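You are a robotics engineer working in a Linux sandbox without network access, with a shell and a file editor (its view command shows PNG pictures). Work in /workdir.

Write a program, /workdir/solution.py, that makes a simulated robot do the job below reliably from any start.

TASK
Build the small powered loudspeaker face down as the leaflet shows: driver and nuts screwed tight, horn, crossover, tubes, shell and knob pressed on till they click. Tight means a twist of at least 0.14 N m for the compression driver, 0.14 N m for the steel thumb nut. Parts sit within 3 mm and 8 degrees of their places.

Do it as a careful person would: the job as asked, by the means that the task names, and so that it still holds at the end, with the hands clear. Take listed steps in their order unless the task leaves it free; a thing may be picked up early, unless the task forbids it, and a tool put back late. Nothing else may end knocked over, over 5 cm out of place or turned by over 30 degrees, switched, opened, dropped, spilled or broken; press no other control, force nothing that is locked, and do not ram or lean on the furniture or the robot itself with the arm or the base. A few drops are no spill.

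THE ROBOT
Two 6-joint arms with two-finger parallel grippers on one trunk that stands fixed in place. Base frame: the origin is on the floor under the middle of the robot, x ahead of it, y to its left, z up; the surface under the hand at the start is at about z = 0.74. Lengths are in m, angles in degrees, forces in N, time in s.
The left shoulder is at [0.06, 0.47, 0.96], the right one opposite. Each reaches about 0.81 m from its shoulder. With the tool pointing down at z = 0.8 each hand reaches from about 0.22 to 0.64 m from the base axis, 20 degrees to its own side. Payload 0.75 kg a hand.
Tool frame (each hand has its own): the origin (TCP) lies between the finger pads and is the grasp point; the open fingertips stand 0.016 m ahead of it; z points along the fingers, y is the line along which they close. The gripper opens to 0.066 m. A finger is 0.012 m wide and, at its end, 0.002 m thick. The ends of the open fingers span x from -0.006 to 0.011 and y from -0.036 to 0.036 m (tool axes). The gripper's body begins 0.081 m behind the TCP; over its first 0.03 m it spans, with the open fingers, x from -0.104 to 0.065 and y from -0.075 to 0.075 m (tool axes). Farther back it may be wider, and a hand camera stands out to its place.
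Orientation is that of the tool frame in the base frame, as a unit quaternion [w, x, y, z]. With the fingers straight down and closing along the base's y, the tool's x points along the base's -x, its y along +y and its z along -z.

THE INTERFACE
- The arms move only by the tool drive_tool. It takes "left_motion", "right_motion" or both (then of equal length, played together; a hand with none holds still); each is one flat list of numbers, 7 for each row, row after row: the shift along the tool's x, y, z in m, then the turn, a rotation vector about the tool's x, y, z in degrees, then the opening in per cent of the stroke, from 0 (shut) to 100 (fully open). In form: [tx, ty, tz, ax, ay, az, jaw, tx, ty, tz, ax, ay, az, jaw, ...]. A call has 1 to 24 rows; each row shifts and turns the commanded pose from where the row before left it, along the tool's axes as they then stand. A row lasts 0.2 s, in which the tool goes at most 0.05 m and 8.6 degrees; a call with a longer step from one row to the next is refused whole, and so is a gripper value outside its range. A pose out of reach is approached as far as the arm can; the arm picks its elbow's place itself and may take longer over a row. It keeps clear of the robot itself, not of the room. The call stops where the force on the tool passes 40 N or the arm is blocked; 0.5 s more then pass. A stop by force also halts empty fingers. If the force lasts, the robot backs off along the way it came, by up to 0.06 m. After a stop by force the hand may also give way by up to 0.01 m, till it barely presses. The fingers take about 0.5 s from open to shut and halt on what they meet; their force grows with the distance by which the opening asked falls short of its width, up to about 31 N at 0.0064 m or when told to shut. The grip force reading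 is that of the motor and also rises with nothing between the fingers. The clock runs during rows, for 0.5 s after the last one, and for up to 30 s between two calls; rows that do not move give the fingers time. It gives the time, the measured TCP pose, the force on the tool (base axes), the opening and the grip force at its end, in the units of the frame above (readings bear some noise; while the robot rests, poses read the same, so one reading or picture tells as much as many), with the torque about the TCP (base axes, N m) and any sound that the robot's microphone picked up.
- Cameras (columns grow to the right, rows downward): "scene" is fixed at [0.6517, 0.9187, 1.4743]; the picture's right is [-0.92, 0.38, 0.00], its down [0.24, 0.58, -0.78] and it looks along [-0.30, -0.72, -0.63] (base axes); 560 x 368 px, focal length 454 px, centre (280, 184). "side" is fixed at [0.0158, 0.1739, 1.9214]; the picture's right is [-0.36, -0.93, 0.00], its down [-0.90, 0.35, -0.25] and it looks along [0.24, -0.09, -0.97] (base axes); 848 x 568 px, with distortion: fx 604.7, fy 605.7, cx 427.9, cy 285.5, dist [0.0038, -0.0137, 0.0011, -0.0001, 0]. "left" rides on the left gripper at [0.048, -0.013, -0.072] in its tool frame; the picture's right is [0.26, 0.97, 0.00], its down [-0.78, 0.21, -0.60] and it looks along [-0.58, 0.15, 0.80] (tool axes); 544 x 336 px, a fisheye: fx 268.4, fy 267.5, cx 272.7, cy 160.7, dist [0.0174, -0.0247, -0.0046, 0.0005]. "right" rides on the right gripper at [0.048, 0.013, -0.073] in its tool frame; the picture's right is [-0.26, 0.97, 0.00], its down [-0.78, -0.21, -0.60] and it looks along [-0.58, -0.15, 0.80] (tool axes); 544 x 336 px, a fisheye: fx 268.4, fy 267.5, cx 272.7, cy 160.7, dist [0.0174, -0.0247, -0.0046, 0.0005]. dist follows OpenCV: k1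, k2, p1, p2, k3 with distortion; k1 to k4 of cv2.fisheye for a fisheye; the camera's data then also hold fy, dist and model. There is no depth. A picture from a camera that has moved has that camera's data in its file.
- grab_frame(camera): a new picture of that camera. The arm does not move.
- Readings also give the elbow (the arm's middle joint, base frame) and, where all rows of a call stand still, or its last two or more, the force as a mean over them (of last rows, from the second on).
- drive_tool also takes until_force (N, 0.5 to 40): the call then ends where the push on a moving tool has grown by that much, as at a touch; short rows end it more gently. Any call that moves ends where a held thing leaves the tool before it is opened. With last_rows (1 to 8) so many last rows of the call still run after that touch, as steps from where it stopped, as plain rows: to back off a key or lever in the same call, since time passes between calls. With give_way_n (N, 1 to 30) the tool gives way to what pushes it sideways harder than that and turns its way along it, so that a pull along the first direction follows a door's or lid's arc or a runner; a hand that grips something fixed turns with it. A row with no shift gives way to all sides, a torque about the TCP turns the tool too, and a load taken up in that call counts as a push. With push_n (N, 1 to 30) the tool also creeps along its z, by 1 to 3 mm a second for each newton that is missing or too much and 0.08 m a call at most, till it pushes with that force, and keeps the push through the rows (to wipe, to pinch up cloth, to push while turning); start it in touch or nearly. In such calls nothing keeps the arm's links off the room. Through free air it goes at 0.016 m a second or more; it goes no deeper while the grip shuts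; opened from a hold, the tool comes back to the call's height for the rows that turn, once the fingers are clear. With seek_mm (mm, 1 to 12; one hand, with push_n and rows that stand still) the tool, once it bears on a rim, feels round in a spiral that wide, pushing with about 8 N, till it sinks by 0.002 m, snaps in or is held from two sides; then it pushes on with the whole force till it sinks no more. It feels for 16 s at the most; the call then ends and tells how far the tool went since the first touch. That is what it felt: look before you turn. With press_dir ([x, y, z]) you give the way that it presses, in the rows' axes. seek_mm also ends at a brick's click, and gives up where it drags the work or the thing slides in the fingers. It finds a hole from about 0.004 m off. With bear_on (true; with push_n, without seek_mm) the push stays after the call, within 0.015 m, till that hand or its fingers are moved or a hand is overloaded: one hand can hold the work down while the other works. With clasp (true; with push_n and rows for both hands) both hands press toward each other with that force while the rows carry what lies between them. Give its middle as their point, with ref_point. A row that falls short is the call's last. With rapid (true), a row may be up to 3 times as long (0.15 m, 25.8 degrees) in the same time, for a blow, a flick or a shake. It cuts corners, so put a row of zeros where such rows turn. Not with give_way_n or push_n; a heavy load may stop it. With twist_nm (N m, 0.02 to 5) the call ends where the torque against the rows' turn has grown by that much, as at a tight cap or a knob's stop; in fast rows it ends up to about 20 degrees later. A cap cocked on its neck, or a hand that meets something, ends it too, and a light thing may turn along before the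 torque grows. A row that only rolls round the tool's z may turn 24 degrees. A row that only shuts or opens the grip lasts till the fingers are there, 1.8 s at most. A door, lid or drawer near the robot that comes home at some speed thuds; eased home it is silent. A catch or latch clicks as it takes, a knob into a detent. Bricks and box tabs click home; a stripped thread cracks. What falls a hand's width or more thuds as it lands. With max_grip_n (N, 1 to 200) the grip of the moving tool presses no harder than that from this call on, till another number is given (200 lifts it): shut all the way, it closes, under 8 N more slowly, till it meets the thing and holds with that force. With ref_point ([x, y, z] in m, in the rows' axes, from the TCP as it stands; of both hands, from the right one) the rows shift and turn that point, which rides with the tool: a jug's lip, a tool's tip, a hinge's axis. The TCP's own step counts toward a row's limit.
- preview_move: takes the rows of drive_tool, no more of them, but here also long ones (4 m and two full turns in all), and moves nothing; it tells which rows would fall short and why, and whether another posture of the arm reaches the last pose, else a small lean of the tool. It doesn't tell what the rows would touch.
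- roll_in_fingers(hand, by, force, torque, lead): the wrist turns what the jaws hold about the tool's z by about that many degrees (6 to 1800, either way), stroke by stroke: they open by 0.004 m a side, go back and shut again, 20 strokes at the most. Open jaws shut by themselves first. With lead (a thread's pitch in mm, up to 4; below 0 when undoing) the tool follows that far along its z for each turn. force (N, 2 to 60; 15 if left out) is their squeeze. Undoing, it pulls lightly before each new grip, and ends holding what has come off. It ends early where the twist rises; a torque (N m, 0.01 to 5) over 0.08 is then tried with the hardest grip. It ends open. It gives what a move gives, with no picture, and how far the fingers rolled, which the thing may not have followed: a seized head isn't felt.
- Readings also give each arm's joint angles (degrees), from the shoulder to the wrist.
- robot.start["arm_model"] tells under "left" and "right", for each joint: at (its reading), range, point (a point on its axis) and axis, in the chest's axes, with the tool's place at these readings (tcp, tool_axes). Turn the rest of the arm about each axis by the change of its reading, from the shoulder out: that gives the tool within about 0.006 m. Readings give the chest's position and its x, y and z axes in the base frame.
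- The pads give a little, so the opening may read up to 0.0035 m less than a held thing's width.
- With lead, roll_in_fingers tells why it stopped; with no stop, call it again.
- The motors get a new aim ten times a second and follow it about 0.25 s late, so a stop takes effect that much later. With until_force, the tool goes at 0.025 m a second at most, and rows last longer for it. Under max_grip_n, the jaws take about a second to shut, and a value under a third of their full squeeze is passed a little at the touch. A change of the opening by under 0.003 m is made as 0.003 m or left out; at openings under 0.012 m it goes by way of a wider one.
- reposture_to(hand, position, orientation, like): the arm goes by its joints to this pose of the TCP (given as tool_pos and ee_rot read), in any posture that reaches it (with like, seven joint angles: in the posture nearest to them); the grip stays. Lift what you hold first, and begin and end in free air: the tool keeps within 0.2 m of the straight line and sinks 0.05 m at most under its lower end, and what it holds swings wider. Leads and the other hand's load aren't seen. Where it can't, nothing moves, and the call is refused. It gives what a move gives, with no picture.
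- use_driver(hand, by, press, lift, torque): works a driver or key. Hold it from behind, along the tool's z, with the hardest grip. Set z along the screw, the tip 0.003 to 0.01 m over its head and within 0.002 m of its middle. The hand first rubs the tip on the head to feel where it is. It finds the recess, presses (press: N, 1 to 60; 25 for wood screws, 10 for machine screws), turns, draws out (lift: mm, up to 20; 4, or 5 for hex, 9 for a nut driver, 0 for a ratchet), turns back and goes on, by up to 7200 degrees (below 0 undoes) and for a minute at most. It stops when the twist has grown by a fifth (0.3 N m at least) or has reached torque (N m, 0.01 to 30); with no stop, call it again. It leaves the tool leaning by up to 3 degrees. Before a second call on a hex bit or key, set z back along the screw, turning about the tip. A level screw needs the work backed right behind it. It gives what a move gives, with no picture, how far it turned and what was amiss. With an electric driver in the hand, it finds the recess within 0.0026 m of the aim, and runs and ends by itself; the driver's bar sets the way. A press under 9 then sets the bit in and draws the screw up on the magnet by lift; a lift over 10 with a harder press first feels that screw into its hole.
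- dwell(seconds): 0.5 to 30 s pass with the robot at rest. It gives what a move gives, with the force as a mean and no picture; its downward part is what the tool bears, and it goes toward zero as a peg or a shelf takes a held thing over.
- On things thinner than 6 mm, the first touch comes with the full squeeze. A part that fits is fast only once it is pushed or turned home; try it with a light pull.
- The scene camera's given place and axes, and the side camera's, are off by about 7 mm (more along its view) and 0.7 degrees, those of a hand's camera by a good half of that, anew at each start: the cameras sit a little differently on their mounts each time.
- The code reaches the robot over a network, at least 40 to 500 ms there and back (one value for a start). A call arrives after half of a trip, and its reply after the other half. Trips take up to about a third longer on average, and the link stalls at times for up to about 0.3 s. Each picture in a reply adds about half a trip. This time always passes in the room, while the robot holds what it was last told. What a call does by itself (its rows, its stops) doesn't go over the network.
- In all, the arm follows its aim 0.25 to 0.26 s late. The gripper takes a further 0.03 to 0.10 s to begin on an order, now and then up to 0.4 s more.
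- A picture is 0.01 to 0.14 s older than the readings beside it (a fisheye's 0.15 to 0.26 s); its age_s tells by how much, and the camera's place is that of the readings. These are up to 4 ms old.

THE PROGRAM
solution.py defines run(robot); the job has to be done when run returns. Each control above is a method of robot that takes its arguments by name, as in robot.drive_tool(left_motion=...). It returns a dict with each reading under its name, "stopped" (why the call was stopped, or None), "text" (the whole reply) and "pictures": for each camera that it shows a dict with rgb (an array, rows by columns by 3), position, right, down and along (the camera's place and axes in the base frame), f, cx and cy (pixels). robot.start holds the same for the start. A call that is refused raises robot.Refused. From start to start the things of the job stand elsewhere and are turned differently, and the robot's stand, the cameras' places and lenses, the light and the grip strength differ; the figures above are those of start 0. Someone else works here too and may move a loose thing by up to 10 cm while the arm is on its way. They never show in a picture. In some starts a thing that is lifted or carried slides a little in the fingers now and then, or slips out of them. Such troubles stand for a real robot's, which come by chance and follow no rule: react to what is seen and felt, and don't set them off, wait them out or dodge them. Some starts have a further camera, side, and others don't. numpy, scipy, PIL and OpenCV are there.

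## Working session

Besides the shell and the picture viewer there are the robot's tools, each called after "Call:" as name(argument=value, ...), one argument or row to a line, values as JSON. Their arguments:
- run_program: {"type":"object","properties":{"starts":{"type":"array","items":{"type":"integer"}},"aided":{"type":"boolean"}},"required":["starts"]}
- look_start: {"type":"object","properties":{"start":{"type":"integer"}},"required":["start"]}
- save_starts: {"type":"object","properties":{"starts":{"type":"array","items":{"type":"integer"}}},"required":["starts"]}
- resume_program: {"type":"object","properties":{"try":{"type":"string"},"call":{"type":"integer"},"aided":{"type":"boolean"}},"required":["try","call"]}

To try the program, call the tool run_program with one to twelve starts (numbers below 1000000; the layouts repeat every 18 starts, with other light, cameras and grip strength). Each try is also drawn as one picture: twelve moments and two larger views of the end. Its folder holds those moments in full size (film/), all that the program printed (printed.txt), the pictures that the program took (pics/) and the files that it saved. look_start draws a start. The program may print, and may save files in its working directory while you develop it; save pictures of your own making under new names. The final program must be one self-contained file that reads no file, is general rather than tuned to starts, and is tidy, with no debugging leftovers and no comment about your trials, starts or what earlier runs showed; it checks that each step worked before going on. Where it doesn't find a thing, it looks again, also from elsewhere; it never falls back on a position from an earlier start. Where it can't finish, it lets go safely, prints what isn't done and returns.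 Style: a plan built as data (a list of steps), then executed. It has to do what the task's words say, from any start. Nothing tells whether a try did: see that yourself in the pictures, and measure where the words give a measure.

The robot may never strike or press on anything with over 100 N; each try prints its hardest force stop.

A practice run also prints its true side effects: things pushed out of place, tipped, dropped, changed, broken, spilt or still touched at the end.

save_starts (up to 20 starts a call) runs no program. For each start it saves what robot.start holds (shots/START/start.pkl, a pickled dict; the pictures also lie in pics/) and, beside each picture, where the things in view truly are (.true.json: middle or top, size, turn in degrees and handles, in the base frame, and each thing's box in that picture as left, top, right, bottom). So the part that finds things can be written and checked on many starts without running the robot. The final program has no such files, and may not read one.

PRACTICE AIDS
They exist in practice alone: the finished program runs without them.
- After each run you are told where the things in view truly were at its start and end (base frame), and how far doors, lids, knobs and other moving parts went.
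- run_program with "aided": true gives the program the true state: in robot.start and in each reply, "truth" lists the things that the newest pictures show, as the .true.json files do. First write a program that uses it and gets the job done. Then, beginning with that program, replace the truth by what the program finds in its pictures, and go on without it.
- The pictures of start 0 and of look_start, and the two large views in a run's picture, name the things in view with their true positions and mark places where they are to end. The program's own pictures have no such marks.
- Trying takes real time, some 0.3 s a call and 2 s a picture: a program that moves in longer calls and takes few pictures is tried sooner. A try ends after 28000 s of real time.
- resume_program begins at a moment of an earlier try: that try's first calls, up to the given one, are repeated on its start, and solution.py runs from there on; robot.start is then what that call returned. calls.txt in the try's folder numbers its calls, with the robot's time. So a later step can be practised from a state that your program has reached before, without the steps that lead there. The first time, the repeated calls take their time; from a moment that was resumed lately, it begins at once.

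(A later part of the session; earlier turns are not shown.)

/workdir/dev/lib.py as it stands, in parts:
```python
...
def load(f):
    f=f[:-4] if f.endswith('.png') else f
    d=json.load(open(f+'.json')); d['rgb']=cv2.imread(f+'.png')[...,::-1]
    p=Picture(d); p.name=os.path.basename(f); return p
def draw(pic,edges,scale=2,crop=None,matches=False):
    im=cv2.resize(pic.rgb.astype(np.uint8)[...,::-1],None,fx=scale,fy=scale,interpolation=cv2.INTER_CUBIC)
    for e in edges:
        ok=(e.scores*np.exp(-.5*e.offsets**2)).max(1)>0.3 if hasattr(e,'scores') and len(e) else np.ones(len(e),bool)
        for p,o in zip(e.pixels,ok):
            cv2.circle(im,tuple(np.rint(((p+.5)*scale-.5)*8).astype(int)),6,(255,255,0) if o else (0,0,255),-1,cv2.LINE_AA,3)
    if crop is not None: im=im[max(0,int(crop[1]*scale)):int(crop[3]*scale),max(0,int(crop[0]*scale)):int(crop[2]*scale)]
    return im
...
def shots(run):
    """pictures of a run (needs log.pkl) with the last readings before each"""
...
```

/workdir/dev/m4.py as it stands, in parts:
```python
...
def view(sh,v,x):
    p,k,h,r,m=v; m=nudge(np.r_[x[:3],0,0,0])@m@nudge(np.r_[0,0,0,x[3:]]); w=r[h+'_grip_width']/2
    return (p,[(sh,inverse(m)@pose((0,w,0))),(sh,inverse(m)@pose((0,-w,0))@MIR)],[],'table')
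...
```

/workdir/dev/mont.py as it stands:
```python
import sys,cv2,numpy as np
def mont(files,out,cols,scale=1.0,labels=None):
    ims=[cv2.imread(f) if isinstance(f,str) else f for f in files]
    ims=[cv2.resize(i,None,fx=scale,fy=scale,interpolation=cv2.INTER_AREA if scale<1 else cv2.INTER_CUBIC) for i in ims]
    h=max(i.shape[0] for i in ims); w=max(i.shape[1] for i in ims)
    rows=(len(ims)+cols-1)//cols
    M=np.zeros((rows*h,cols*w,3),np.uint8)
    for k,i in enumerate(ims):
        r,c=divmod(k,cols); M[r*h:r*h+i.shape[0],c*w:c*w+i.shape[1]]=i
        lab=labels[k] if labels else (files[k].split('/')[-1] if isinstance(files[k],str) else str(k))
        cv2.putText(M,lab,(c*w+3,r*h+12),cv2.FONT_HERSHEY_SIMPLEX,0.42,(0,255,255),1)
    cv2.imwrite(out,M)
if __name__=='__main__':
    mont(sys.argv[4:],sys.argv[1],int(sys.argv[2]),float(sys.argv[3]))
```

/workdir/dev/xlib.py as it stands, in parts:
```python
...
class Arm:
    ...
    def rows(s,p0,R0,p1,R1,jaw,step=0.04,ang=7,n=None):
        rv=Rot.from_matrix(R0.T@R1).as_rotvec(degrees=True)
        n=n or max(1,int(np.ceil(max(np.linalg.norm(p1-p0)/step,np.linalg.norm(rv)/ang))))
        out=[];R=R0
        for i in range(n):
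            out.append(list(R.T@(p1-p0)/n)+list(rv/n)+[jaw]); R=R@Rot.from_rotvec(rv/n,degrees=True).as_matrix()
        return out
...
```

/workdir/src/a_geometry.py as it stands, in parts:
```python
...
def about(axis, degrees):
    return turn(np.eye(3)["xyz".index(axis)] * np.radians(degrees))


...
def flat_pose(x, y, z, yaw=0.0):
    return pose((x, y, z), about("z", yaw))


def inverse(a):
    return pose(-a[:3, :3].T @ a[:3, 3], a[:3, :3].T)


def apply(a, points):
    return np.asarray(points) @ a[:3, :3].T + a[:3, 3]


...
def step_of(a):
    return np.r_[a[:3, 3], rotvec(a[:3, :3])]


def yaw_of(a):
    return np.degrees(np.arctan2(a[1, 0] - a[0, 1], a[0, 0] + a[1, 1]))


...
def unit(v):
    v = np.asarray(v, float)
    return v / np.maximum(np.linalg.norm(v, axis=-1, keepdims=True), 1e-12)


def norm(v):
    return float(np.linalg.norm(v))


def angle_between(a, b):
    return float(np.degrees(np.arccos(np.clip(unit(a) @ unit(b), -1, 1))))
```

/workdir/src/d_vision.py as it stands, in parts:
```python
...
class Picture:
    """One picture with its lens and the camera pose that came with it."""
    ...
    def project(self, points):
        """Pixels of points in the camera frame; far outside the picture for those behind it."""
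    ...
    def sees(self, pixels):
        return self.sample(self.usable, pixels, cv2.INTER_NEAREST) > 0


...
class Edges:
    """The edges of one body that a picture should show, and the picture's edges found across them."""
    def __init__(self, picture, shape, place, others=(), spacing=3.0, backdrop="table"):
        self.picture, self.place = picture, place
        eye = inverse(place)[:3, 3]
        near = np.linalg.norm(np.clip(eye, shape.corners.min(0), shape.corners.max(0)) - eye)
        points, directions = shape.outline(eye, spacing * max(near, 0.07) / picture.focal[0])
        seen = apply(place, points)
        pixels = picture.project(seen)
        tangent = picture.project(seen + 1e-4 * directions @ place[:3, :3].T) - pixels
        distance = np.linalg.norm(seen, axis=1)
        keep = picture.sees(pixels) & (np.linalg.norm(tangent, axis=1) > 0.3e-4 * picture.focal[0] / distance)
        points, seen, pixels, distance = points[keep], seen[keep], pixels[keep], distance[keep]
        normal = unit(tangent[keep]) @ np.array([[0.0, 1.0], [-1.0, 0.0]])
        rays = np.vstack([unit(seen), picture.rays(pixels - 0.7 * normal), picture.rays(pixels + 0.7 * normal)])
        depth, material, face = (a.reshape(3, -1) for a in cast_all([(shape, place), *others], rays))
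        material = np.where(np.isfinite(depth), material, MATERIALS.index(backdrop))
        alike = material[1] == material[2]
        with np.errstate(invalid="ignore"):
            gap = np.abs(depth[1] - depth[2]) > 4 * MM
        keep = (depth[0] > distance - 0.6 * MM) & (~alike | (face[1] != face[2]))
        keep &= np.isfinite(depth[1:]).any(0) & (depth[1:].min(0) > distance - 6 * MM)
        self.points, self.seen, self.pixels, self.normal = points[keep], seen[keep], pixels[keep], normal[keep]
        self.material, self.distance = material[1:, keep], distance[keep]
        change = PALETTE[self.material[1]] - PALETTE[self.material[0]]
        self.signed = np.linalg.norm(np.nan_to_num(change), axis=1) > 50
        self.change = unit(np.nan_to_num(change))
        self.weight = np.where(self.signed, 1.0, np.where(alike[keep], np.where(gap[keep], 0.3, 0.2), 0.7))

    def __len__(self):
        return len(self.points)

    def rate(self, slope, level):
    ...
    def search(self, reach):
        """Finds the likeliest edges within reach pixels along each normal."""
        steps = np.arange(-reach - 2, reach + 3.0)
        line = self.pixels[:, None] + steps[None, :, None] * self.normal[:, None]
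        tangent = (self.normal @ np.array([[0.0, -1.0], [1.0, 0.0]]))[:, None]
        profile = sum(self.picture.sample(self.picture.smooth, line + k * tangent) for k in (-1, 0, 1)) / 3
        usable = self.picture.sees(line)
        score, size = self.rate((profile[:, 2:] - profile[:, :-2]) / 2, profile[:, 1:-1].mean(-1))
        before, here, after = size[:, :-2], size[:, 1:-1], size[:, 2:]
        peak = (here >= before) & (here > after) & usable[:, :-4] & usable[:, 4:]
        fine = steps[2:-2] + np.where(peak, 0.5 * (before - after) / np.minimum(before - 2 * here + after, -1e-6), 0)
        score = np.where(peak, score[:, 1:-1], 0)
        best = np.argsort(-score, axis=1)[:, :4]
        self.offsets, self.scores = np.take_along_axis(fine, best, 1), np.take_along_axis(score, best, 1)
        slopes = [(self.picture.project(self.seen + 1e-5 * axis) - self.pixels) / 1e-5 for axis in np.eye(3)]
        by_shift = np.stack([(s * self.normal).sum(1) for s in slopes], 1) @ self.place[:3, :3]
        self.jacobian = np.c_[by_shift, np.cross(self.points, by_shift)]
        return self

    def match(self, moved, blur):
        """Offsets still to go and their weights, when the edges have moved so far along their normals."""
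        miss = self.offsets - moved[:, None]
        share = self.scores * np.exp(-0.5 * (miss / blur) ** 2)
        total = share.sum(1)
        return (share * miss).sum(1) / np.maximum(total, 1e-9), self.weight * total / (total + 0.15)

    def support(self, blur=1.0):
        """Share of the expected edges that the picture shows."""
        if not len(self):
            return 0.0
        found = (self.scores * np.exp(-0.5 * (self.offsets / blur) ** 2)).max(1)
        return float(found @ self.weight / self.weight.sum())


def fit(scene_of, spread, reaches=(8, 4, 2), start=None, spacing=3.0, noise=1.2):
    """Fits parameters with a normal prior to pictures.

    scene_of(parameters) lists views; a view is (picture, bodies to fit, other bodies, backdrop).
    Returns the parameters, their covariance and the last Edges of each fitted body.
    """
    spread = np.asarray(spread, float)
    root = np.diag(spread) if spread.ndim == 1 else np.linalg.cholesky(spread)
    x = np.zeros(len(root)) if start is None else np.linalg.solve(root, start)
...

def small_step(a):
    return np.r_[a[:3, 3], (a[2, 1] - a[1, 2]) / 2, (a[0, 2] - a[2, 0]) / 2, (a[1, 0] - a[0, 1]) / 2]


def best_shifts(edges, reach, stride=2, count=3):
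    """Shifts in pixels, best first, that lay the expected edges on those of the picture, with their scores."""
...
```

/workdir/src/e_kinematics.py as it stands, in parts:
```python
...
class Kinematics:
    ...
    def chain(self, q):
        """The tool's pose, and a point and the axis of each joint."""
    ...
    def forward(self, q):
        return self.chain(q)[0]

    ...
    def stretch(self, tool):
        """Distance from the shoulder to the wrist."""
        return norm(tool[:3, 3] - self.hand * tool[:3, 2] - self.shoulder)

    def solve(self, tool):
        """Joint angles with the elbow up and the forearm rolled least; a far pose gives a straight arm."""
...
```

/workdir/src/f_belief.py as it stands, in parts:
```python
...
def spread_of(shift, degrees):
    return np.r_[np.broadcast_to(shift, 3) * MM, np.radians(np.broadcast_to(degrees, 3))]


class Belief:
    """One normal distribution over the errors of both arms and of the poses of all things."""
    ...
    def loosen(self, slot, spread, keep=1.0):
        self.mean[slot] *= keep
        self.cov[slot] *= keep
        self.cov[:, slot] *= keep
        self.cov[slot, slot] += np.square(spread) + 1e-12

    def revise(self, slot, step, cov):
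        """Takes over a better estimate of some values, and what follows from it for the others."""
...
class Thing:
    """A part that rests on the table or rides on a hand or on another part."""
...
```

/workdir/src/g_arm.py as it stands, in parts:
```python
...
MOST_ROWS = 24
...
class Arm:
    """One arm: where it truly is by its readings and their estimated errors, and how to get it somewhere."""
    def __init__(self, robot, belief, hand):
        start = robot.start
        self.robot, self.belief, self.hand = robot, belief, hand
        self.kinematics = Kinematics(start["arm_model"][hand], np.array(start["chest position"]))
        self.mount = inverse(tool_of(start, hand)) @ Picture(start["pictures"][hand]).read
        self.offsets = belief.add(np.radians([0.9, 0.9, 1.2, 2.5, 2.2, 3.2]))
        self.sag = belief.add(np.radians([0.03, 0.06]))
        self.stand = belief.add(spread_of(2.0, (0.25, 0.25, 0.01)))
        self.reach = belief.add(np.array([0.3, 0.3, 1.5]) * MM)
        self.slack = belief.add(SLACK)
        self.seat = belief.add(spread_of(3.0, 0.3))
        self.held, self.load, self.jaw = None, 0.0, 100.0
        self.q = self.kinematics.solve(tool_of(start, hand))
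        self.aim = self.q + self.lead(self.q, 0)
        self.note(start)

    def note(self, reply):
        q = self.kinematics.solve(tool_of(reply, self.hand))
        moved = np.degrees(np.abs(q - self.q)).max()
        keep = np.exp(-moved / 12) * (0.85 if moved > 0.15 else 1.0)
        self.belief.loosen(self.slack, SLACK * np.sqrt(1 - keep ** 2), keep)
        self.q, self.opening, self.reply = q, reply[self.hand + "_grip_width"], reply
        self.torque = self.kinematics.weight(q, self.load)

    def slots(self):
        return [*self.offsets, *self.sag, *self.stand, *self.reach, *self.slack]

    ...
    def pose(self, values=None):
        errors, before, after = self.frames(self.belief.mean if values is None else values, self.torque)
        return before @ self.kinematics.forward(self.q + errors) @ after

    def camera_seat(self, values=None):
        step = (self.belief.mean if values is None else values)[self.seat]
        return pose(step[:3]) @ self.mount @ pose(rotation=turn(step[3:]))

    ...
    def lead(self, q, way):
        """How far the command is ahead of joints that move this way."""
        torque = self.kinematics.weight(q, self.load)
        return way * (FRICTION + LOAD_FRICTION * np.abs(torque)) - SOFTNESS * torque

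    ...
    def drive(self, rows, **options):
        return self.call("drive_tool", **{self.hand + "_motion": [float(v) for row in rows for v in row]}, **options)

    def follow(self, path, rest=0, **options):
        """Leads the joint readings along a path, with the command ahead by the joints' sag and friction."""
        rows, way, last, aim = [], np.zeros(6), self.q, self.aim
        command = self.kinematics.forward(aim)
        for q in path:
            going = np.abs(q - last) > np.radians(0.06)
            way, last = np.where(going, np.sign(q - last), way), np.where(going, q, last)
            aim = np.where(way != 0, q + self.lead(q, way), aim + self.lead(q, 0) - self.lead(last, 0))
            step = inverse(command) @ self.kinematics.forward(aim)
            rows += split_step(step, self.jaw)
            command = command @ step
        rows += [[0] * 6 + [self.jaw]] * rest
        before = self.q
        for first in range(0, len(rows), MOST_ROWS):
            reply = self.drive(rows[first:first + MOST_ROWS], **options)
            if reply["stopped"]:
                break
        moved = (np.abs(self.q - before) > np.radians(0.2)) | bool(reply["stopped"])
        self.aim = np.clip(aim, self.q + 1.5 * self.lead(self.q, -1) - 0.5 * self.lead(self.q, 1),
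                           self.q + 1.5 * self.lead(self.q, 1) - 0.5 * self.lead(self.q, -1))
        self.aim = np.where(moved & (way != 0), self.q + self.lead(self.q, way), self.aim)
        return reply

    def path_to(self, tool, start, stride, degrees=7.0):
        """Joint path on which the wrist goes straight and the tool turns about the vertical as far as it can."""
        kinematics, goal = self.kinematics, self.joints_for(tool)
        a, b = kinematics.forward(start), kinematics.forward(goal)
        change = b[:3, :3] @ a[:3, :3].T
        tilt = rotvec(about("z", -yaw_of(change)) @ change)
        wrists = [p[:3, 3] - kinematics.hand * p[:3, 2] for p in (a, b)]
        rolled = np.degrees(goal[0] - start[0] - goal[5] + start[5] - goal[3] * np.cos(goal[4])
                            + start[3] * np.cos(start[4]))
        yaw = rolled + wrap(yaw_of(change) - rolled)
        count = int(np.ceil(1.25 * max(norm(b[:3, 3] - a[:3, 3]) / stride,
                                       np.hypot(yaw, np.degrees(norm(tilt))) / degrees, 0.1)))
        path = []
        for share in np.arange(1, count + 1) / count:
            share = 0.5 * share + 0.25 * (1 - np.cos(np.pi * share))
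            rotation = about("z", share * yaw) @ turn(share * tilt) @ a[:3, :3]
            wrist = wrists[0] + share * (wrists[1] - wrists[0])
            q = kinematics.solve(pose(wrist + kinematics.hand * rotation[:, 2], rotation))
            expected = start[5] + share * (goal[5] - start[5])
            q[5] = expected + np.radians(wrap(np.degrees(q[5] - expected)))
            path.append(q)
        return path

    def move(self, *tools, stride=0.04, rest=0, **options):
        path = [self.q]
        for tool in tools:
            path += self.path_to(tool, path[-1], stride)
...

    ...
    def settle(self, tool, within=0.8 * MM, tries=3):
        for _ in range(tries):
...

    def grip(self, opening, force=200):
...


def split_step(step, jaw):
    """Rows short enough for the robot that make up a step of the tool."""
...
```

```bash
cd /workdir; python3 - <<'EOF'
s=open('/workdir/src/g_arm.py').read()
a=s.index('        rows, way, last, aim = []'); b=s.index('    def path_to')
s=s[:a]+'''        rows, way, last = [], np.zeros(6), self.q
        command = self.kinematics.forward(self.q + self.lead(self.q, self.way))
        for q in path:
            going = np.abs(q - last) > np.radians(0.06)
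            way, last = np.where(going, np.sign(q - last), way), np.where(going, q, last)
            step = inverse(command) @ self.kinematics.forward(q + self.lead(q, way))
            rows += split_step(step, self.jaw)
            command = command @ step
        rows += [[0] * 6 + [self.jaw]] * rest
        self.way = way
        for first in range(0, len(rows), MOST_ROWS):
            reply = self.drive(rows[first:first + MOST_ROWS], **options)
            if reply["stopped"]:
                break
        return reply

'''+s[b:]
s=s.replace("        self.aim = self.q + self.lead(self.q, 0)\n","        self.way = np.zeros(6)\n")
open('/workdir/src/g_arm.py','w').write(s)

s=open('/workdir/src/d_vision.py').read()
a=s.index('def fit(scene_of'); b=s.index('def small_step')
s=s[:a]+'''class Fit:
    """Fits values with a normal prior to pictures.

    scene_of(values) lists views; a view is (picture, bodies to fit, other bodies, backdrop).
    """

    def __init__(self, scene_of, cov, spacing=4.0):
        self.scene_of, self.root, self.spacing = scene_of, np.linalg.cholesky(cov), spacing
        self.x = np.zeros(len(cov))
        base = [inverse(p) for p in self.places(self.x)]
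        self.chain = np.array([[small_step(b @ p) for b, p in zip(base, self.places(1e-3 * axis))]
                               for axis in np.eye(len(cov))]) / 1e-3

    def places(self, x):
        return [place for view in self.scene_of(self.root @ x) for _, place in view[1]]

    def expected(self, spacing):
        return [Edges(picture, *body, [*bodies[:i], *bodies[i + 1:], *others], spacing, backdrop)
                for picture, bodies, others, backdrop in self.scene_of(self.root @ self.x)
                for i, body in enumerate(bodies)]

    def slopes(self, edges):
        return [e.jacobian @ self.chain[:, i].T for i, e in enumerate(edges)]

    def shift(self, edges, shifts):
        """Starts afresh from the likeliest values that move each body's edges by its shift in pixels."""
        information, pull = np.eye(len(self.x)), np.zeros(len(self.x))
        for e, slope, shift in zip(edges, self.slopes(edges), shifts):
            information += slope.T @ slope / max(len(e), 1)
            pull += slope.T @ (e.normal @ shift) / max(len(e), 1)
        self.x = np.linalg.solve(information, pull)

    def refine(self, reaches):
        for reach in reaches:
            self.edges = [e.search(reach) for e in self.expected(self.spacing * (1.5 if reach > 5 else 1))]
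            slopes, step = self.slopes(self.edges), np.zeros(len(self.x))
            for blur in np.geomspace(max(0.6 * reach, 0.8), max(0.2 * reach, 0.6), 8):
                information, pull = np.eye(len(step)), -(self.x + step)
                for e, slope in zip(self.edges, slopes):
                    miss, weight = e.match(slope @ step, blur)
                    weight = weight / (1.5 * max(blur, 1.0)) ** 2 / (1 + e.weight.sum() / 120)
                    information += slope.T @ (slope * weight[:, None])
                    pull += slope.T @ (weight * miss)
                step += np.linalg.solve(information, pull)
            self.x = self.x + step
        for e, slope in zip(self.edges, slopes):
            e.offsets = e.offsets - (slope @ step)[:, None]
        self.values, self.cov = self.root @ self.x, self.root @ np.linalg.inv(information) @ self.root.T
        return self


'''+s[b:]
s=s.replace('''        slopes = [(self.picture.project(self.seen + 1e-5 * axis) - self.pixels) / 1e-5 for axis in np.eye(3)]
        by_shift = np.stack([(s * self.normal).sum(1) for s in slopes], 1) @ self.place[:3, :3]
        self.jacobian = np.c_[by_shift, np.cross(self.points, by_shift)]
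''','')
s=s.replace('''np.where(gap[keep], 0.3, 0.2), 0.7))
''','''np.where(gap[keep], 0.3, 0.2), 0.7))
        slopes = [(picture.project(self.seen + 1e-5 * axis) - self.pixels) / 1e-5 for axis in np.eye(3)]
        by_shift = np.stack([(s * self.normal).sum(1) for s in slopes], 1) @ place[:3, :3]
        self.jacobian = np.c_[by_shift, np.cross(self.points, by_shift)]
''')
open('/workdir/src/d_vision.py','w').write(s)
EOF
cat > src/h_eyes.py <<'EOF'
# ---------------------------------------------------------------- looking

class Eyes:
    """Takes pictures with the hand cameras and fits the belief to them."""

    def __init__(self, robot, belief, things):
        self.robot, self.belief, self.things = robot, belief, things

    def grab(self, arm):
        return Picture(self.robot.grab_frame(camera=arm.hand)["pictures"][arm.hand])

    def fingers(self, arm, values=None):
        tool = inverse(arm.camera_seat(values))
        apart = pose((0, arm.opening / 2, 0))
        return [(FINGER, tool @ apart), (FINGER, tool @ MIRROR @ apart)]

    def in_view(self, arm, picture):
        camera = inverse(arm.camera())
        return [t for t in self.things if picture.sees(picture.project(apply(camera @ t.pose(), t.shape.corners))).any()]

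    def fitter(self, arm, picture, things, others=()):
        slot = np.unique([*arm.slots(), *arm.seat, *(i for t in things for i in t.slots())])

        def scene_of(step):
            values = self.belief.mean.copy()
            values[slot] += step
            camera = inverse(arm.camera(values))
            bodies, rest = ([(t.shape, camera @ t.pose(values)) for t in group] for group in (things, others))
            return [(picture, bodies + self.fingers(arm, values), rest, "table")]

        return slot, Fit(scene_of, self.belief.cov[np.ix_(slot, slot)])

    def find_seat(self, arm, picture):
        """Finds from the fingers how the camera sits on the hand."""
        slot, fit = self.fitter(arm, picture, [])
        results = []
        for offset in np.vstack([np.zeros(3), 4 * MM * np.eye(3), -4 * MM * np.eye(3)]):
            start = np.zeros(len(slot))
            start[np.searchsorted(slot, arm.seat[:3])] = offset
            fit.x = np.linalg.solve(fit.root, start)
            fit.refine((20, 10, 4, 2))
            results.append((support_of(fit.edges), fit.values, fit.cov))
        self.belief.revise(slot, *max(results, key=lambda result: result[0])[1:])

    def absorb(self, arm, picture):
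        """Fits the belief to a picture; tells for each thing in view what share of its edges was found."""
        things = self.in_view(arm, picture)
        slot, fit = self.fitter(arm, picture, things)
        edges = fit.expected(9.0)
        doubts = [np.sqrt(np.square(slope).sum(1).mean()) if len(slope) else 0.0 for slope in fit.slopes(edges)]
        loose = [i for i, thing in enumerate(things) if thing is not arm.held and len(edges[i])]
        doubt = np.median([doubts[i] for i in loose]) if loose else 0.0
        results = []
        if doubt > 3.5:
            for shift, _ in best_shifts([edges[i] for i in loose], int(min(4 * doubt, 45)), 3, 2):
                fit.shift(edges, [shift * (i in loose) for i in range(len(edges))])
                fit.refine((12, 6, 3, 2))
                results.append((support_of(fit.edges), fit.values, fit.cov, fit.edges))
        else:
            fit.refine((8, 4, 2))
            results.append((support_of(fit.edges), fit.values, fit.cov, fit.edges))
        _, values, cov, edges = max(results, key=lambda result: result[0])
        self.belief.revise(slot, values, cov)
        self.last = edges
        return {thing: e for thing, e in zip(things, edges) if len(e)}

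    def look(self, arm):
        return self.absorb(arm, self.grab(arm))


def support_of(edges):
    return sum(e.support() * e.weight.sum() for e in edges) / max(sum(e.weight.sum() for e in edges), 1e-6)
EOF
cat > dev/harness.py <<'EOF'
"""dev harness: logging wrapper, truth helpers"""
from lib import *
NAMES={'speaker baffle':'baffle','woofer':'woofer','amplifier plate':'amplifier','tweeter horn':'horn','compression driver':'driver','crossover board':'crossover','steel thumb nut':'nut','yellow volume knob':'knob','red port tube':'tube','rear shell':'shell'}
def true_pose(t):
    x,y,z=t['centre']; n=NAMES[t['name']]
    if n=='tube' and t['tilt']>45: return flat_pose(x,y,z,t['yaw'])@pose(rotation=about('x',90))@pose((0,0,-.0275))
    T=flat_pose(x,y,t['foot_top_z'][0] if t['foot_top_z'][0]>.742 else .74,t['yaw'])
    return T@pose((-.015,0,0)) if n=='shell' else T
def start_truth(s):
    th={}
    for c in('side','scene','left','right'):
        for t in json.load(open(f'/workdir/shots/{s%18}/pics/000_{c}.true.json'))['things']:
            if t['name'] in NAMES: th[(t['name'],tuple(t['centre']))]=t
    return [(NAMES[t['name']],true_pose(t)) for t in th.values()]
def start_no(): return int(os.getcwd().split('start')[-1].split('_')[0])
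def truth_of(rep):
    t=rep.get('truth') or []
    return t['things'] if isinstance(t,dict) else t
LOG=None
def log(*a):
    global LOG
    if LOG is None: LOG=open('log.txt','a')
    print(*a,file=LOG,flush=True)
import re
def extra(text):
    return ' | '.join(l for l in text.split('\n') if l and not re.match(r'(left_|right_|chest|clock|left joints allow|right joints allow|truth)',l))[:600]
class Rec:
    def __init__(s,robot,n=0):
        s.r=robot; s.log=[]; s.start=robot.start; s.Refused=robot.Refused; s.n=n; s.truth=truth_of(robot.start)
    def __getattr__(s,name):
        if name.startswith('__'): raise AttributeError(name)
        def f(**kw):
            r=getattr(s.r,name)(**kw); s.n+=1
            s.log.append((name,kw,{k:v for k,v in r.items() if k!='pictures'}))
            if name=='grab_frame': s.truth=truth_of(r)
            else:
                h=kw.get('hand') or ('left' if 'left_motion' in kw else 'right')
                o={k:(len(v)//7 if k.endswith('motion') else np.round(v,2).tolist() if not isinstance(v,str) else v) for k,v in kw.items()}
                log(f"  #{s.n} t={r.get('clock')} {name} {o} pos={r.get(h+'_tool_pos')} F={r.get(h+'_wrist_force')} M={r.get(h+'_moment')} w={r.get(h+'_grip_width')} g={r.get(h+'_finger_force')} {'STOP '+str(r['stopped']) if r['stopped'] else ''} {extra(r['text'])}")
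            return r
        return f
def fmt(T): 
    return f"({T[0,3]*1e3:.1f},{T[1,3]*1e3:.1f},{T[2,3]*1e3:.1f}) yaw {yaw_of(T):.1f} tilt {angle_between(T[:3,2],UP):.1f}"
_absorb=Eyes.absorb
def absorb(self,arm,picture,*a,**k):
    t=time.process_time(); r=_absorb(self,arm,picture,*a,**k); n=getattr(self.robot,'n',0)
    os.makedirs('fit',exist_ok=True); cv2.imwrite(f'fit/{n:04d}_{arm.hand}.jpg',draw(picture,self.last),[cv2.IMWRITE_JPEG_QUALITY,88])
    log(f"  #{n} look {arm.hand} {time.process_time()-t:.2f}s",' '.join(f'{t.kind}:{e.support():.2f}/{e.weight.sum():.0f}' for t,e in r.items()),'fingers %.2f'%support_of(self.last[-2:]))
    return r
Eyes.absorb=absorb
EOF
cat > dev/t1.py <<'EOF'
from harness import *
for s in (0,13,8,15):
    S,lg=shots(f'007_start{s}')
    class R: start=pickle.load(open(f'/workdir/shots/{s}/start.pkl','rb'))
    B=Belief(); arms={h:Arm(R,B,h) for h in('left','right')}; tr=start_truth(s); rng=np.random.default_rng(0)
    things=[Thing(B,k,pose(np.r_[rng.normal(size=2)*.003,0])@T,spread_of((20,20,.2),(.1,.1,5))) for k,T in tr]
    E=Eyes(R,B,things); os.chdir('/tmp')
    for h in arms: E.find_seat(arms[h],Picture(R.start['pictures'][h]))
    for i,p in enumerate(S):
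        a=arms[p.hand]; a.note(p.reply); R.n=i+100*s; pre=a.pose(); t=time.time(); r=E.absorb(a,p); d=step_of(inverse(pre)@a.pose())
        if s==13: print(p.name,f'{time.time()-t:.2f}s',round(support_of(list(r.values())),2),'innov',(d[:3]*1e3).round(1),np.degrees(d[3:]).round(1))
    for h,a in arms.items(): print(s,h,np.degrees(B.mean[a.offsets]).round(1),(B.mean[a.reach]*1e3).round(1))
    print([(t.kind,((t.pose()-T)[:2,3]*1e3).round(1).tolist()) for t,(k,T) in zip(things,tr)])
EOF
cd dev; python3 t1.py
```

```text
0 left [-0.7  0.2 -0.4  2.8  0.   0.9] [-0.   0.1  1.3]
0 right [ 0.   0.1  0.1 -0.  -1.   0.9] [-0.1  0.2 -0.6]
[('baffle', [2.8, 0.9]), ('woofer', [3.2, 0.9]), ('amplifier', [3.3, 0.9]), ('horn', [3.3, 1.1]), ('driver', [-16.7, -1.1]), ('crossover', [-2.3, 39.9]), ('tube', [2.7, 0.5]), ('tube', [2.4, 1.4]), ('shell', [2.0, -1.3]), ('nut', [3.7, -1.1]), ('nut', [3.5, 0.7]), ('nut', [2.7, 0.8]), ('nut', [3.3, 0.8]), ('knob', [3.5, 0.1])]
003_left 0.65s 0.6 innov [ 2.4 -0.3 -0.2] [-1.   0.7  3.2]
006_left 0.76s 0.7 innov [ 2.7  0.  -0.1] [ 0.4 -0.   2. ]
008_left 0.28s 0.59 innov [-0.4  0.4 -1.1] [ 0.2 -0.2  0.1]
011_left 0.46s 0.62 innov [-2.4 -0.1  1.6] [0.1 0.2 0.5]
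013_left 0.36s 0.67 innov [-0.3 -0.   1. ] [-0.  0. -0.]
015_left 0.21s 0.66 innov [-0.2  0.1  0. ] [-0.  -0.1  0.1]
018_left 0.41s 0.71 innov [ 0.1 -0.2 -0.1] [-0.  0. -0.]
020_left 0.36s 0.61 innov [-0.2 -0.4  0.2] [0.  0.  0.1]
023_left 0.17s 0.49 innov [ 0.2  0.2 -0.5] [-0.  -0.1  0.1]
025_left 0.19s 0.53 innov [-0.1  0.2 -0.2] [-0.  -0.1  0.1]
027_left 0.19s 0.64 innov [-0.7  0.2 -0. ] [-0.  -0.1  0.1]
030_left 0.38s 0.61 innov [ 0.8 -0.2  0. ] [ 0.   0.1 -0.1]
034_right 0.54s 0.72 innov [ 7.3 -9.3  1.3] [ 2.5  2.6 -0.2]
036_right 0.24s 0.62 innov [-1.9  1.1 -0.1] [-0.1  0.1  0.4]
039_right 0.31s 0.72 innov [-1.   0.7  0.5] [-0.1  0.1 -0.1]
041_right 0.26s 0.69 innov [-0.5 -0.6 -0.1] [ 0.1 -0.  -0. ]
043_right 0.21s 0.75 innov [-0.3 -0.   0.3] [ 0.  -0.1 -0.1]
046_right 0.30s 0.67 innov [-0.3 -0.3 -0.3] [ 0.1 -0.1  0.2]
048_right 0.33s 0.7 innov [-0.5 -0.3 -0.1] [ 0.  -0.1  0. ]
051_right 0.24s 0.73 innov [-0.2 -0.3 -0.1] [ 0.1 -0.1 -0.3]
053_right 0.30s 0.61 innov [ 0.  -0.1 -0.1] [ 0.1  0.  -0.2]
055_right 0.23s 0.71 innov [-0.4  0.4 -0.1] [-0.  -0.1 -0.2]
058_right 0.27s 0.72 innov [0.8 0.2 0.3] [-0.1  0.1  0.1]
13 left [-0.8  0.3 -0.6  1.4  1.5  5.2] [0.  0.  0.1]
13 right [ 0.1  0.4 -0.3 -2.   3.2  0. ] [-0.   0.1 -0.2]
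[('baffle', [-4.9, -3.7]), ('woofer', [-6.3, -4.1]), ('amplifier', [-23.9, -9.3]), ('horn', [-5.9, -3.1]), ('driver', [-7.2, -1.9]), ('crossover', [-41.0, 19.3]), ('tube', [-7.6, 16.0]), ('tube', [-7.7, -4.2]), ('shell', [9.9, -1.4]), ('nut', [3.2, 0.7]), ('nut', [4.6, 6.4]), ('nut', [-5.6, -2.6]), ('nut', [2.9, 0.1]), ('knob', [-6.5, -3.2])]
8 left [ 0.9  0.1 -0.1 -3.8 -1.1  0.5] [ 0.1  0.1 -0.4]
8 right [ 0.4 -0.   0.2 -1.9 -0.4  1.1] [-0.1  0.2 -0. ]
[('baffle', [2.2, -3.5]), ('woofer', [1.1, -4.4]), ('amplifier', [-0.1, -4.4]), ('horn', [0.8, -3.6]), ('driver', [13.9, -7.8]), ('crossover', [0.6, -3.1]), ('tube', [0.2, -3.9]), ('tube', [0.4, -1.9]), ('shell', [4.8, -0.7]), ('nut', [2.8, -11.7]), ('nut', [4.7, 5.0]), ('nut', [1.2, -2.8]), ('nut', [2.2, -2.9]), ('knob', [2.6, -3.0])]
15 left [-1.1  0.1  0.2  3.9 -0.7 -3.6] [-0.  -0.   0.8]
15 right [ 0.2 -0.1  0.3  0.4 -1.9  0.5] [-0.1  0.1 -1.3]
[('baffle', [2.2, 2.3]), ('woofer', [2.4, 2.7]), ('amplifier', [3.3, 2.0]), ('horn', [2.6, 2.3]), ('driver', [2.5, 2.0]), ('crossover', [2.8, 1.2]), ('tube', [1.1, 2.1]), ('tube', [2.8, -1.0]), ('shell', [8.5, -1.2]), ('nut', [2.2, 1.9]), ('nut', [9.9, 4.9]), ('nut', [2.7, 1.8]), ('nut', [12.9, 3.3]), ('knob', [2.0, 2.1])]
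```

```bash
cd /workdir; python3 - <<'EOF'
s=open('/workdir/src/h_eyes.py').read()
a=s.index('    def absorb'); b=s.index('    def look')
s=s[:a]+'''    def absorb(self, arm, picture):
        """Fits the belief to a picture; gives the edges of each thing that it should show."""
        things = self.in_view(arm, picture)
        slot, fit = self.fitter(arm, picture, things)
        edges = fit.expected(9.0)
        doubts = [np.sqrt(np.square(slope).sum(1).mean()) if len(slope) else 0.0 for slope in fit.slopes(edges)]
        loose = [i for i, thing in enumerate(things) if thing is not arm.held and len(edges[i])]
        doubt = np.median([doubts[i] for i in loose]) if loose else 0.0
        results = []
        if doubt > 3.5:
            for shift, _ in best_shifts([edges[i] for i in loose], int(min(4 * doubt, 45)), 3, 2):
                fit.shift(edges, [shift * (i in loose) for i in range(len(edges))])
                results.append((support_of(fit.refine((12, 6, 3)).edges), fit.x, fit.edges))
            _, fit.x, fit.edges = max(results, key=lambda result: result[0])
        else:
            fit.refine((8, 4))
        fit.trust[:len(things)] = [e.support() > 0.3 and e.weight.sum() > 8 for e in fit.edges[:len(things)]]
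        self.last = fit.refine((2,)).edges
        self.belief.revise(slot, fit.values, fit.cov)
        return {thing: e for thing, e in zip(things, fit.edges) if len(e)}

'''+s[b:]
open('/workdir/src/h_eyes.py','w').write(s)
s=open('/workdir/src/d_vision.py').read()
s=s.replace('''        self.chain = np.array([[small''','''        self.trust = np.ones(len(base))
        self.chain = np.array([[small''')
s=s.replace('''                for e, slope in zip(self.edges, slopes):
                    miss, weight = e.match(slope @ step, blur)
                    weight = weight /''','''                for e, slope, trust in zip(self.edges, slopes, self.trust):
                    miss, weight = e.match(slope @ step, blur)
                    weight = trust * weight /''')
open('/workdir/src/d_vision.py','w').write(s)
EOF
cat > dev/x1.py <<'EOF'
from harness import *
def grasp(az,tilt,z,flip=False,xy=(0,0)):
    return pose((xy[0],xy[1],z),about('z',az)@about('y',-tilt)@DOWN@about('z',180*flip))
def up(T,d): return pose((0,0,d))@T
class X:
    def __init__(s,robot):
        s.robot=Rec(robot); s.B=Belief(); s.arms={h:Arm(s.robot,s.B,h) for h in('left','right')}
        s.things=[Thing(s.B,k,T,spread_of((1,1,.2),(.1,.1,1))) for k,T in start_truth(start_no())]
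        s.E=Eyes(s.robot,s.B,s.things)
        for h,a in s.arms.items():
            p=Picture(robot.start['pictures'][h]); s.E.find_seat(a,p); s.E.absorb(a,p)
    def save(s):
        r=s.robot; n=r.n; s.n=n
        for o in (s,s.E,*s.arms.values()): o.robot=None
        s.E.last=None
        for a in s.arms.values(): a.reply={k:v for k,v in a.reply.items() if k!='pictures'}
        pickle.dump(s,open(f'cp{n}.pkl','wb')); log('CHECKPOINT',n); print('cp',n)
        for o in (s,s.E,*s.arms.values()): o.robot=r
    @staticmethod
    def restore(robot,f):
        s=pickle.load(open(f,'rb')); r=Rec(robot,s.n)
        for o in (s,s.E,*s.arms.values()): o.robot=r
        return s
    def get(s,k,near=None):
        c=[t for t in s.things if t.kind==k]
        return c[0] if near is None else min(c,key=lambda t:norm(t.pose()[:2,3]-near))
    def park(s,a):
        sg=1 if a.hand=='left' else -1
        T=a.pose(); a.move(up(T,max(0,.96-T[2,3])),pose((.30,.42*sg,1.0),about('z',-15*sg)@DOWN))
    def view(s,a,target,az,tilt,dist):
        R=about('z',az)@about('y',-tilt)@DOWN; seat=a.camera_seat(); d=unit(R@seat[:3,:3]@(0,-.1,1))
        T=pose(np.array(target)-dist*d-R@seat[:3,3],R)
        if a.kinematics.stretch(T)>.598: log('far',T[:3,3]); return
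        a.move(T,rest=1); return s.look(a)
    def look(s,a):
        r=s.E.look(a)
        if a.held: log('     held est',fmt(a.held.pose()),'in hand',(step_of(a.held.anchor)[:3]*1e3).round(1),(s.B.mean[a.held.slot]*[1e3,1e3,1e3,57.3,57.3,57.3]).round(1))
        return r
    def true(s,*kinds):
        for t in s.robot.truth:
            if NAMES.get(t['name']) in kinds: log('     TRUE',t['name'],t['centre'],t['yaw'],t['tilt'],t['foot_top_z'])
    def calibrate(s):
        L,R=s.arms['left'],s.arms['right']; b=s.get('baffle').pose()[:3,3]
        for a,o,sg in((L,R,1),(R,L,-1)):
            s.park(o)
            for az,tilt,dist in((-45,-10,.33),(-100,0,.30),(10,0,.28),(-45,20,.2)): s.view(a,b+(0,.05*sg,0),az*sg,tilt,dist)
    def pick(s,a,t,G,width,opening=None,force=200,lift=.05):
        T=t.pose()@G; a.jaw=100*min(1,(opening or width+.02)/STROKE)
        back=lambda T,d:T@pose((0,0,-d))
        a.move(up(a.pose(),max(0,.92-a.pose()[2,3])),up(back(T,.06),max(0,.92-back(T,.06)[2,3])),back(T,.06),rest=1); s.look(a)
        T=t.pose()@G; a.move(back(T,.03),stride=.02,rest=1); s.look(a)
        T=t.pose()@G; a.move(T,stride=.012); a.settle(T); log('miss',a.miss(T)); s.look(a)
        a.grip(0,force); a.drive([[0]*6+[0]]*2); s.look(a)
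        rel=inverse(a.pose())@t.pose(); log('  grasp error mm',((rel-inverse(G))[:3,3]*1e3).round(1))
        t.put(a,rel,spread_of((1,1,1),(1.5,2,1.5))); a.held=t
        a.move(up(a.pose(),lift),stride=.015,rest=1); s.look(a); s.true(t.kind)
    def hold_at(s,a,goal): return goal@inverse(inverse(a.pose())@a.held.pose())
    def align(s,a,goal_of,n=3):
        for i in range(n):
            T=s.hold_at(a,goal_of()); a.settle(T,.0006); s.B.loosen(a.held.slot,spread_of(.3,.3)); s.look(a)
            log('   align',(step_of(inverse(goal_of())@a.held.pose())*[1e3,1e3,1e3,57.3,57.3,57.3]).round(1)); s.true(a.held.kind)
            if norm(step_of(inverse(goal_of())@a.held.pose())[:2])<.0007: break
EOF
cat > solution.py <<'EOF'
import sys; sys.path.insert(0,'/workdir/dev')
from x1 import *
def run(robot):
    s=X(robot); s.calibrate(); s.park(s.arms['left']); s.save()
    R=s.arms['right']; w=s.get('woofer'); b=s.get('baffle')
    G=grasp(45-yaw_of(w.pose()),32,.047)
    s.pick(R,w,G,.05,lift=.06); s.save()
    site=lambda z:b.pose()@pose((-.068,0,.019+z))
    R.move(s.hold_at(R,site(.06)),stride=.02,rest=1); s.look(R)
    R.move(s.hold_at(R,site(.028)),stride=.01,rest=1); s.look(R)
    s.align(R,lambda:site(.026)); s.save()
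    R.move(s.hold_at(R,site(-.004)),stride=.004,until_force=6); s.look(R); s.true('woofer','baffle')
    log('rel',(step_of(inverse(site(0))@w.pose())*[1e3,1e3,1e3,57.3,57.3,57.3]).round(1)); s.save()
EOF
```

```text
(no output)
```

Call:
run_program(
  starts=[1],
  aided=true,
)

```text
start 1: the program ran to its end; ended at 81 s after 48 calls; force stops 0; side effects: sp woofer is still touched; picture: runs/009_start1/film.png
truly, at the start (base frame, m): speaker baffle middle [0.44, 0.03, 0.759], turned -90.0 degrees; woofer middle [0.509, -0.199, 0.768], turned -97.0 degrees; amplifier plate middle [0.556, -0.378, 0.756], turned -14.0 degrees; tweeter horn middle [0.366, -0.191, 0.762], turned -158.0 degrees; compression driver middle [0.297, -0.333, 0.754], turned -109.0 degrees; crossover board middle [0.283, -0.468, 0.75], turned -180.0 degrees; red port tube middle [0.26, -0.208, 0.753], turned -155.0 degrees; red port tube middle [0.231, -0.045, 0.753], turned 16.0 degrees; rear shell middle [0.439, 0.389, 0.795], turned 110.0 degrees; steel thumb nut middle [0.279, 0.116, 0.751], turned 172.0 degrees; steel thumb nut middle [0.274, -0.134, 0.751], turned -17.0 degrees; steel thumb nut middle [0.303, -0.08, 0.751], turned 109.0 degrees; steel thumb nut middle [0.369, -0.297, 0.751], turned -109.0 degrees; yellow volume knob middle [0.215, -0.399, 0.748], turned 170.0 degrees; leaflet middle [0.716, 0.031, 0.873], turned -93.0 degrees
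truly, at the end (base frame, m): speaker baffle middle [0.44, 0.03, 0.759], turned -90.0 degrees; woofer middle [0.442, 0.101, 0.806], turned -90.0 degrees; amplifier plate middle [0.556, -0.378, 0.756], turned -14.0 degrees; tweeter horn middle [0.366, -0.191, 0.762], turned -158.0 degrees; compression driver middle [0.297, -0.333, 0.754], turned -109.0 degrees; crossover board middle [0.283, -0.468, 0.75], turned -180.0 degrees; red port tube middle [0.26, -0.208, 0.753], turned -155.0 degrees; red port tube middle [0.231, -0.045, 0.753], turned 16.0 degrees; rear shell middle [0.439, 0.389, 0.795], turned 110.0 degrees; steel thumb nut middle [0.279, 0.116, 0.751], turned 172.0 degrees; steel thumb nut middle [0.274, -0.134, 0.751], turned -17.0 degrees; steel thumb nut middle [0.303, -0.08, 0.751], turned 109.0 degrees; steel thumb nut middle [0.369, -0.297, 0.751], turned -109.0 degrees; yellow volume knob middle [0.215, -0.399, 0.748], turned 170.0 degrees; leaflet middle [0.716, 0.031, 0.873], turned -93.0 degrees
truly, parts that move: bench power supply volts knob turns from 0 (shut) to 270 (open) degrees: 0 at the start, 0 to 0 on the way, 0 at the end
cp 19
cp 30
cp 46
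cp 48
```

```bash
cd /workdir/runs/009_start1; tail -n +22 log.txt | cut -c1-330; ls fit; tail -5 calls.txt | cut -c1-200; cd fit; python3 /workdir/dev/mont.py /workdir/view/a.png 3 0.55 0021* 0026* 0030* 0032* 0036* 0048*
```

```text
CHECKPOINT 19
  #20 t=46.6 drive_tool {'right_motion': 14} pos=[0.4902, -0.2226, 0.8403] F=[0.8, 0.3, 1.6] M=[-0.03, 0.03, 0.02] w=0.066 g=0.1  
  #21 look right 0.23s baffle:0.73/659 woofer:0.66/560 amplifier:0.70/127 shell:0.44/4 fingers 0.88
  #22 t=48.6 drive_tool {'right_motion': 3} pos=[0.4977, -0.213, 0.8126] F=[-0.8, -1.4, 0.3] M=[-0.01, 0.05, 0.0] w=0.066 g=0.0  
  #23 look right 0.22s baffle:0.72/404 woofer:0.64/599 amplifier:0.80/95 fingers 0.85
  #24 t=50.8 drive_tool {'right_motion': 4} pos=[0.5103, -0.2009, 0.7895] F=[-1.9, 0.0, 0.5] M=[0.03, 0.01, 0.01] w=0.066 g=0.1  
miss (0.00042209525005234395, 0.6233293201355392)
  #25 look right 0.18s baffle:0.65/266 woofer:0.57/526 fingers 0.84
  #26 t=53.1 drive_tool {'right_motion': 1, 'max_grip_n': 200} pos=[0.5107, -0.1995, 0.7896] F=[-1.2, -1.2, 1.5] M=[-0.06, -0.16, -0.15] w=0.0529 g=32.9  
  #27 t=54.3 drive_tool {'right_motion': 2} pos=[0.5108, -0.1995, 0.7896] F=[-1.7, -1.4, 1.3] M=[-0.11, -0.15, -0.12] w=0.0529 g=33.1  
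  #28 look right 0.18s baffle:0.69/324 woofer:0.56/510 fingers 0.79
  grasp error mm [ 1.2  0.2 -0.4]
  #29 t=57.0 drive_tool {'right_motion': 7} pos=[0.5053, -0.2021, 0.8388] F=[-0.1, 0.9, -6.8] M=[0.01, -0.04, 0.0] w=0.0529 g=32.6  
  #30 look right 0.21s baffle:0.76/478 woofer:0.50/503 amplifier:0.80/49 shell:0.40/4 fingers 0.84
     held est (502.0,-202.3,788.6) yaw -97.4 tilt 0.2 in hand [26.1  0.2 39.4] [-0.1  0.2  0.4  0.3 -1.5 -0.1]
     TRUE woofer [0.503, -0.202, 0.817] -97.0 1 [0.787, 0.847]
CHECKPOINT 30
  #31 t=62.7 drive_tool {'right_motion': 21} pos=[0.445, 0.0988, 0.8752] F=[0.5, -1.0, -4.3] M=[-0.02, 0.05, 0.04] w=0.0529 g=33.5  
  #32 look right 0.21s baffle:0.66/29 woofer:0.50/499 shell:0.82/130 fingers 0.70
     held est (445.3,96.1,824.3) yaw -90.0 tilt 0.8 in hand [26.1  0.2 39.4] [-0.1  0.2  0.4  0.3 -1.5 -0.1]
  #33 t=65.2 drive_tool {'right_motion': 6} pos=[0.4406, 0.1002, 0.8392] F=[0.4, -0.7, -4.6] M=[-0.08, 0.0, 0.05] w=0.0529 g=32.8  
  #34 look right 0.29s baffle:0.60/79 woofer:0.49/499 shell:0.90/135 fingers 0.56
     held est (439.3,97.9,787.2) yaw -90.2 tilt 0.2 in hand [26.1  0.2 39.4] [-0.1  0.2  0.4  0.3 -1.6 -0.1]
  #35 t=67.1 drive_tool {'right_motion': 2} pos=[0.4403, 0.1007, 0.8361] F=[0.0, -0.6, -4.3] M=[0.01, 0.06, -0.03] w=0.0529 g=32.3  
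  #36 t=68.3 drive_tool {'right_motion': 2} pos=[0.4411, 0.0985, 0.837] F=[-0.5, -0.2, -6.5] M=[0.01, 0.01, 0.06] w=0.0529 g=33.1  
  #37 t=69.5 drive_tool {'right_motion': 2} pos=[0.4405, 0.1011, 0.8362] F=[2.0, 3.0, -5.1] M=[-0.02, 0.03, -0.05] w=0.0529 g=32.6  
  #38 look right 0.29s baffle:0.60/99 woofer:0.49/500 shell:0.90/140 fingers 0.56
     held est (439.3,99.1,784.2) yaw -89.9 tilt 0.6 in hand [26.1  0.2 39.4] [-0.1  0.1  0.4  0.3 -1.6 -0.1]
   align [-1.6 -0.4 -0.9 -0.1  0.6  0.1]
     TRUE woofer [0.441, 0.1, 0.812] -90.0 1 [0.783, 0.842]
  #39 t=71.3 drive_tool {'right_motion': 2} pos=[0.4397, 0.0993, 0.836] F=[-2.1, -2.7, -4.8] M=[0.05, -0.02, -0.01] w=0.0529 g=33.2  
  #40 t=72.5 drive_tool {'right_motion': 2} pos=[0.4413, 0.1006, 0.8381] F=[-1.5, -0.9, -5.9] M=[-0.01, 0.04, 0.02] w=0.0529 g=32.9  
  #41 t=73.7 drive_tool {'right_motion': 2} pos=[0.4416, 0.0983, 0.8339] F=[1.7, 2.5, -5.8] M=[-0.04, 0.01, -0.01] w=0.0529 g=33.5  
  #42 look right 0.28s baffle:0.64/123 woofer:0.49/501 shell:0.90/160 fingers 0.58
     held est (440.6,95.4,782.1) yaw -89.9 tilt 0.6 in hand [26.1  0.2 39.4] [-0.1  0.1  0.4  0.3 -1.6 -0.2]
   align [ 2.1  0.8 -3.   0.3 -0.5  0.1]
     TRUE woofer [0.442, 0.096, 0.811] -90.0 1 [0.781, 0.84]
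  #43 t=75.6 drive_tool {'right_motion': 2} pos=[0.4404, 0.1005, 0.8375] F=[-0.2, -0.1, -7.4] M=[-0.01, -0.02, 0.02] w=0.0529 g=32.9  
  #44 t=76.7 drive_tool {'right_motion': 2} pos=[0.4412, 0.1006, 0.8399] F=[-1.9, -4.8, -5.5] M=[0.01, 0.02, -0.01] w=0.0529 g=32.7  
  #45 t=78.0 drive_tool {'right_motion': 2} pos=[0.4387, 0.0997, 0.8318] F=[1.8, 3.7, -5.1] M=[0.0, -0.01, 0.0] w=0.0529 g=33.1  
  #46 look right 0.27s baffle:0.70/184 woofer:0.50/501 shell:0.92/161 fingers 0.58
     held est (437.6,97.2,780.0) yaw -90.0 tilt 0.3 in hand [26.1  0.2 39.4] [-0.1 -0.   0.4  0.1 -1.6 -0.2]
   align [ 0.4 -2.2 -5.1 -0.3  0.1  0. ]
     TRUE woofer [0.439, 0.098, 0.809] -90.0 1 [0.779, 0.838]
CHECKPOINT 46
  #47 t=81.0 drive_tool {'right_motion': 8, 'until_force': 6} pos=[0.4418, 0.103, 0.8294] F=[0.5, 2.1, 0.5] M=[-0.21, -0.1, -0.09] w=0.0529 g=33.1 STOP stopped in row 6 (right hand): the force on the tool changed by as much as was asked; the commanded pose now lies on the row's line, as far along as the tool got stopped in row 6
  #48 look right 0.31s baffle:0.72/151 woofer:0.37/500 shell:0.92/155 fingers 0.57
     held est (441.5,100.9,777.4) yaw -89.8 tilt 1.2 in hand [26.1  0.2 39.4] [ 0.  -0.1  0.3  0.1 -1.6 -0.2]
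     TRUE speaker baffle [0.44, 0.03, 0.759] -90.0 0 [0.74, 0.778]
     TRUE woofer [0.442, 0.101, 0.806] -90.0 1 [0.776, 0.836]
rel [-3.3  1.7 18.4  0.7  1.   0.2]
CHECKPOINT 48
0000_left.jpg
0000_right.jpg
0003_left.jpg
0005_left.jpg
0007_left.jpg
0009_left.jpg
0012_right.jpg
0014_right.jpg
0016_right.jpg
0018_right.jpg
0021_right.jpg
0023_right.jpg
0025_right.jpg
0028_right.jpg
0030_right.jpg
0032_right.jpg
0034_right.jpg
0038_right.jpg
0042_right.jpg
0046_right.jpg
0048_right.jpg
44 76.7 s drive_tool
45 78.0 s drive_tool
46 78.3 s grab_frame
47 81.0 s drive_tool
48 81.2 s grab_frame[ WARN:0@0.018] global loadsave.cpp:275 findDecoder imread_('0026*'): can't open/read file: check file path/integrity
[ WARN:0@0.027] global loadsave.cpp:275 findDecoder imread_('0036*'): can't open/read file: check file path/integrity
Traceback (most recent call last):
  File "/workdir/dev/mont.py", line 14, in <module>
    mont(sys.argv[4:],sys.argv[1],int(sys.argv[2]),float(sys.argv[3]))
    ~~~~^^^^^^^^^^^^^^^^^^^^^^^^^^^^^^^^^^^^^^^^^^^^^^^^^^^^^^^^^^^^^^
  File "/workdir/dev/mont.py", line 4, in mont
    ims=[cv2.resize(i,None,fx=scale,fy=scale,interpolation=cv2.INTER_AREA if scale<1 else cv2.INTER_CUBIC) for i in ims]
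         ~~~~~~~~~~^^^^^^^^^^^^^^^^^^^^^^^^^^^^^^^^^^^^^^^^^^^^^^^^^^^^^^^^^^^^^^^^^^^^^^^^^^^^^^^^^^^^^^^
cv2.error: OpenCV(4.12.0) /io/opencv/modules/imgproc/src/resize.cpp:4208: error: (-215:Assertion failed) !ssize.empty() in function 'resize'
```

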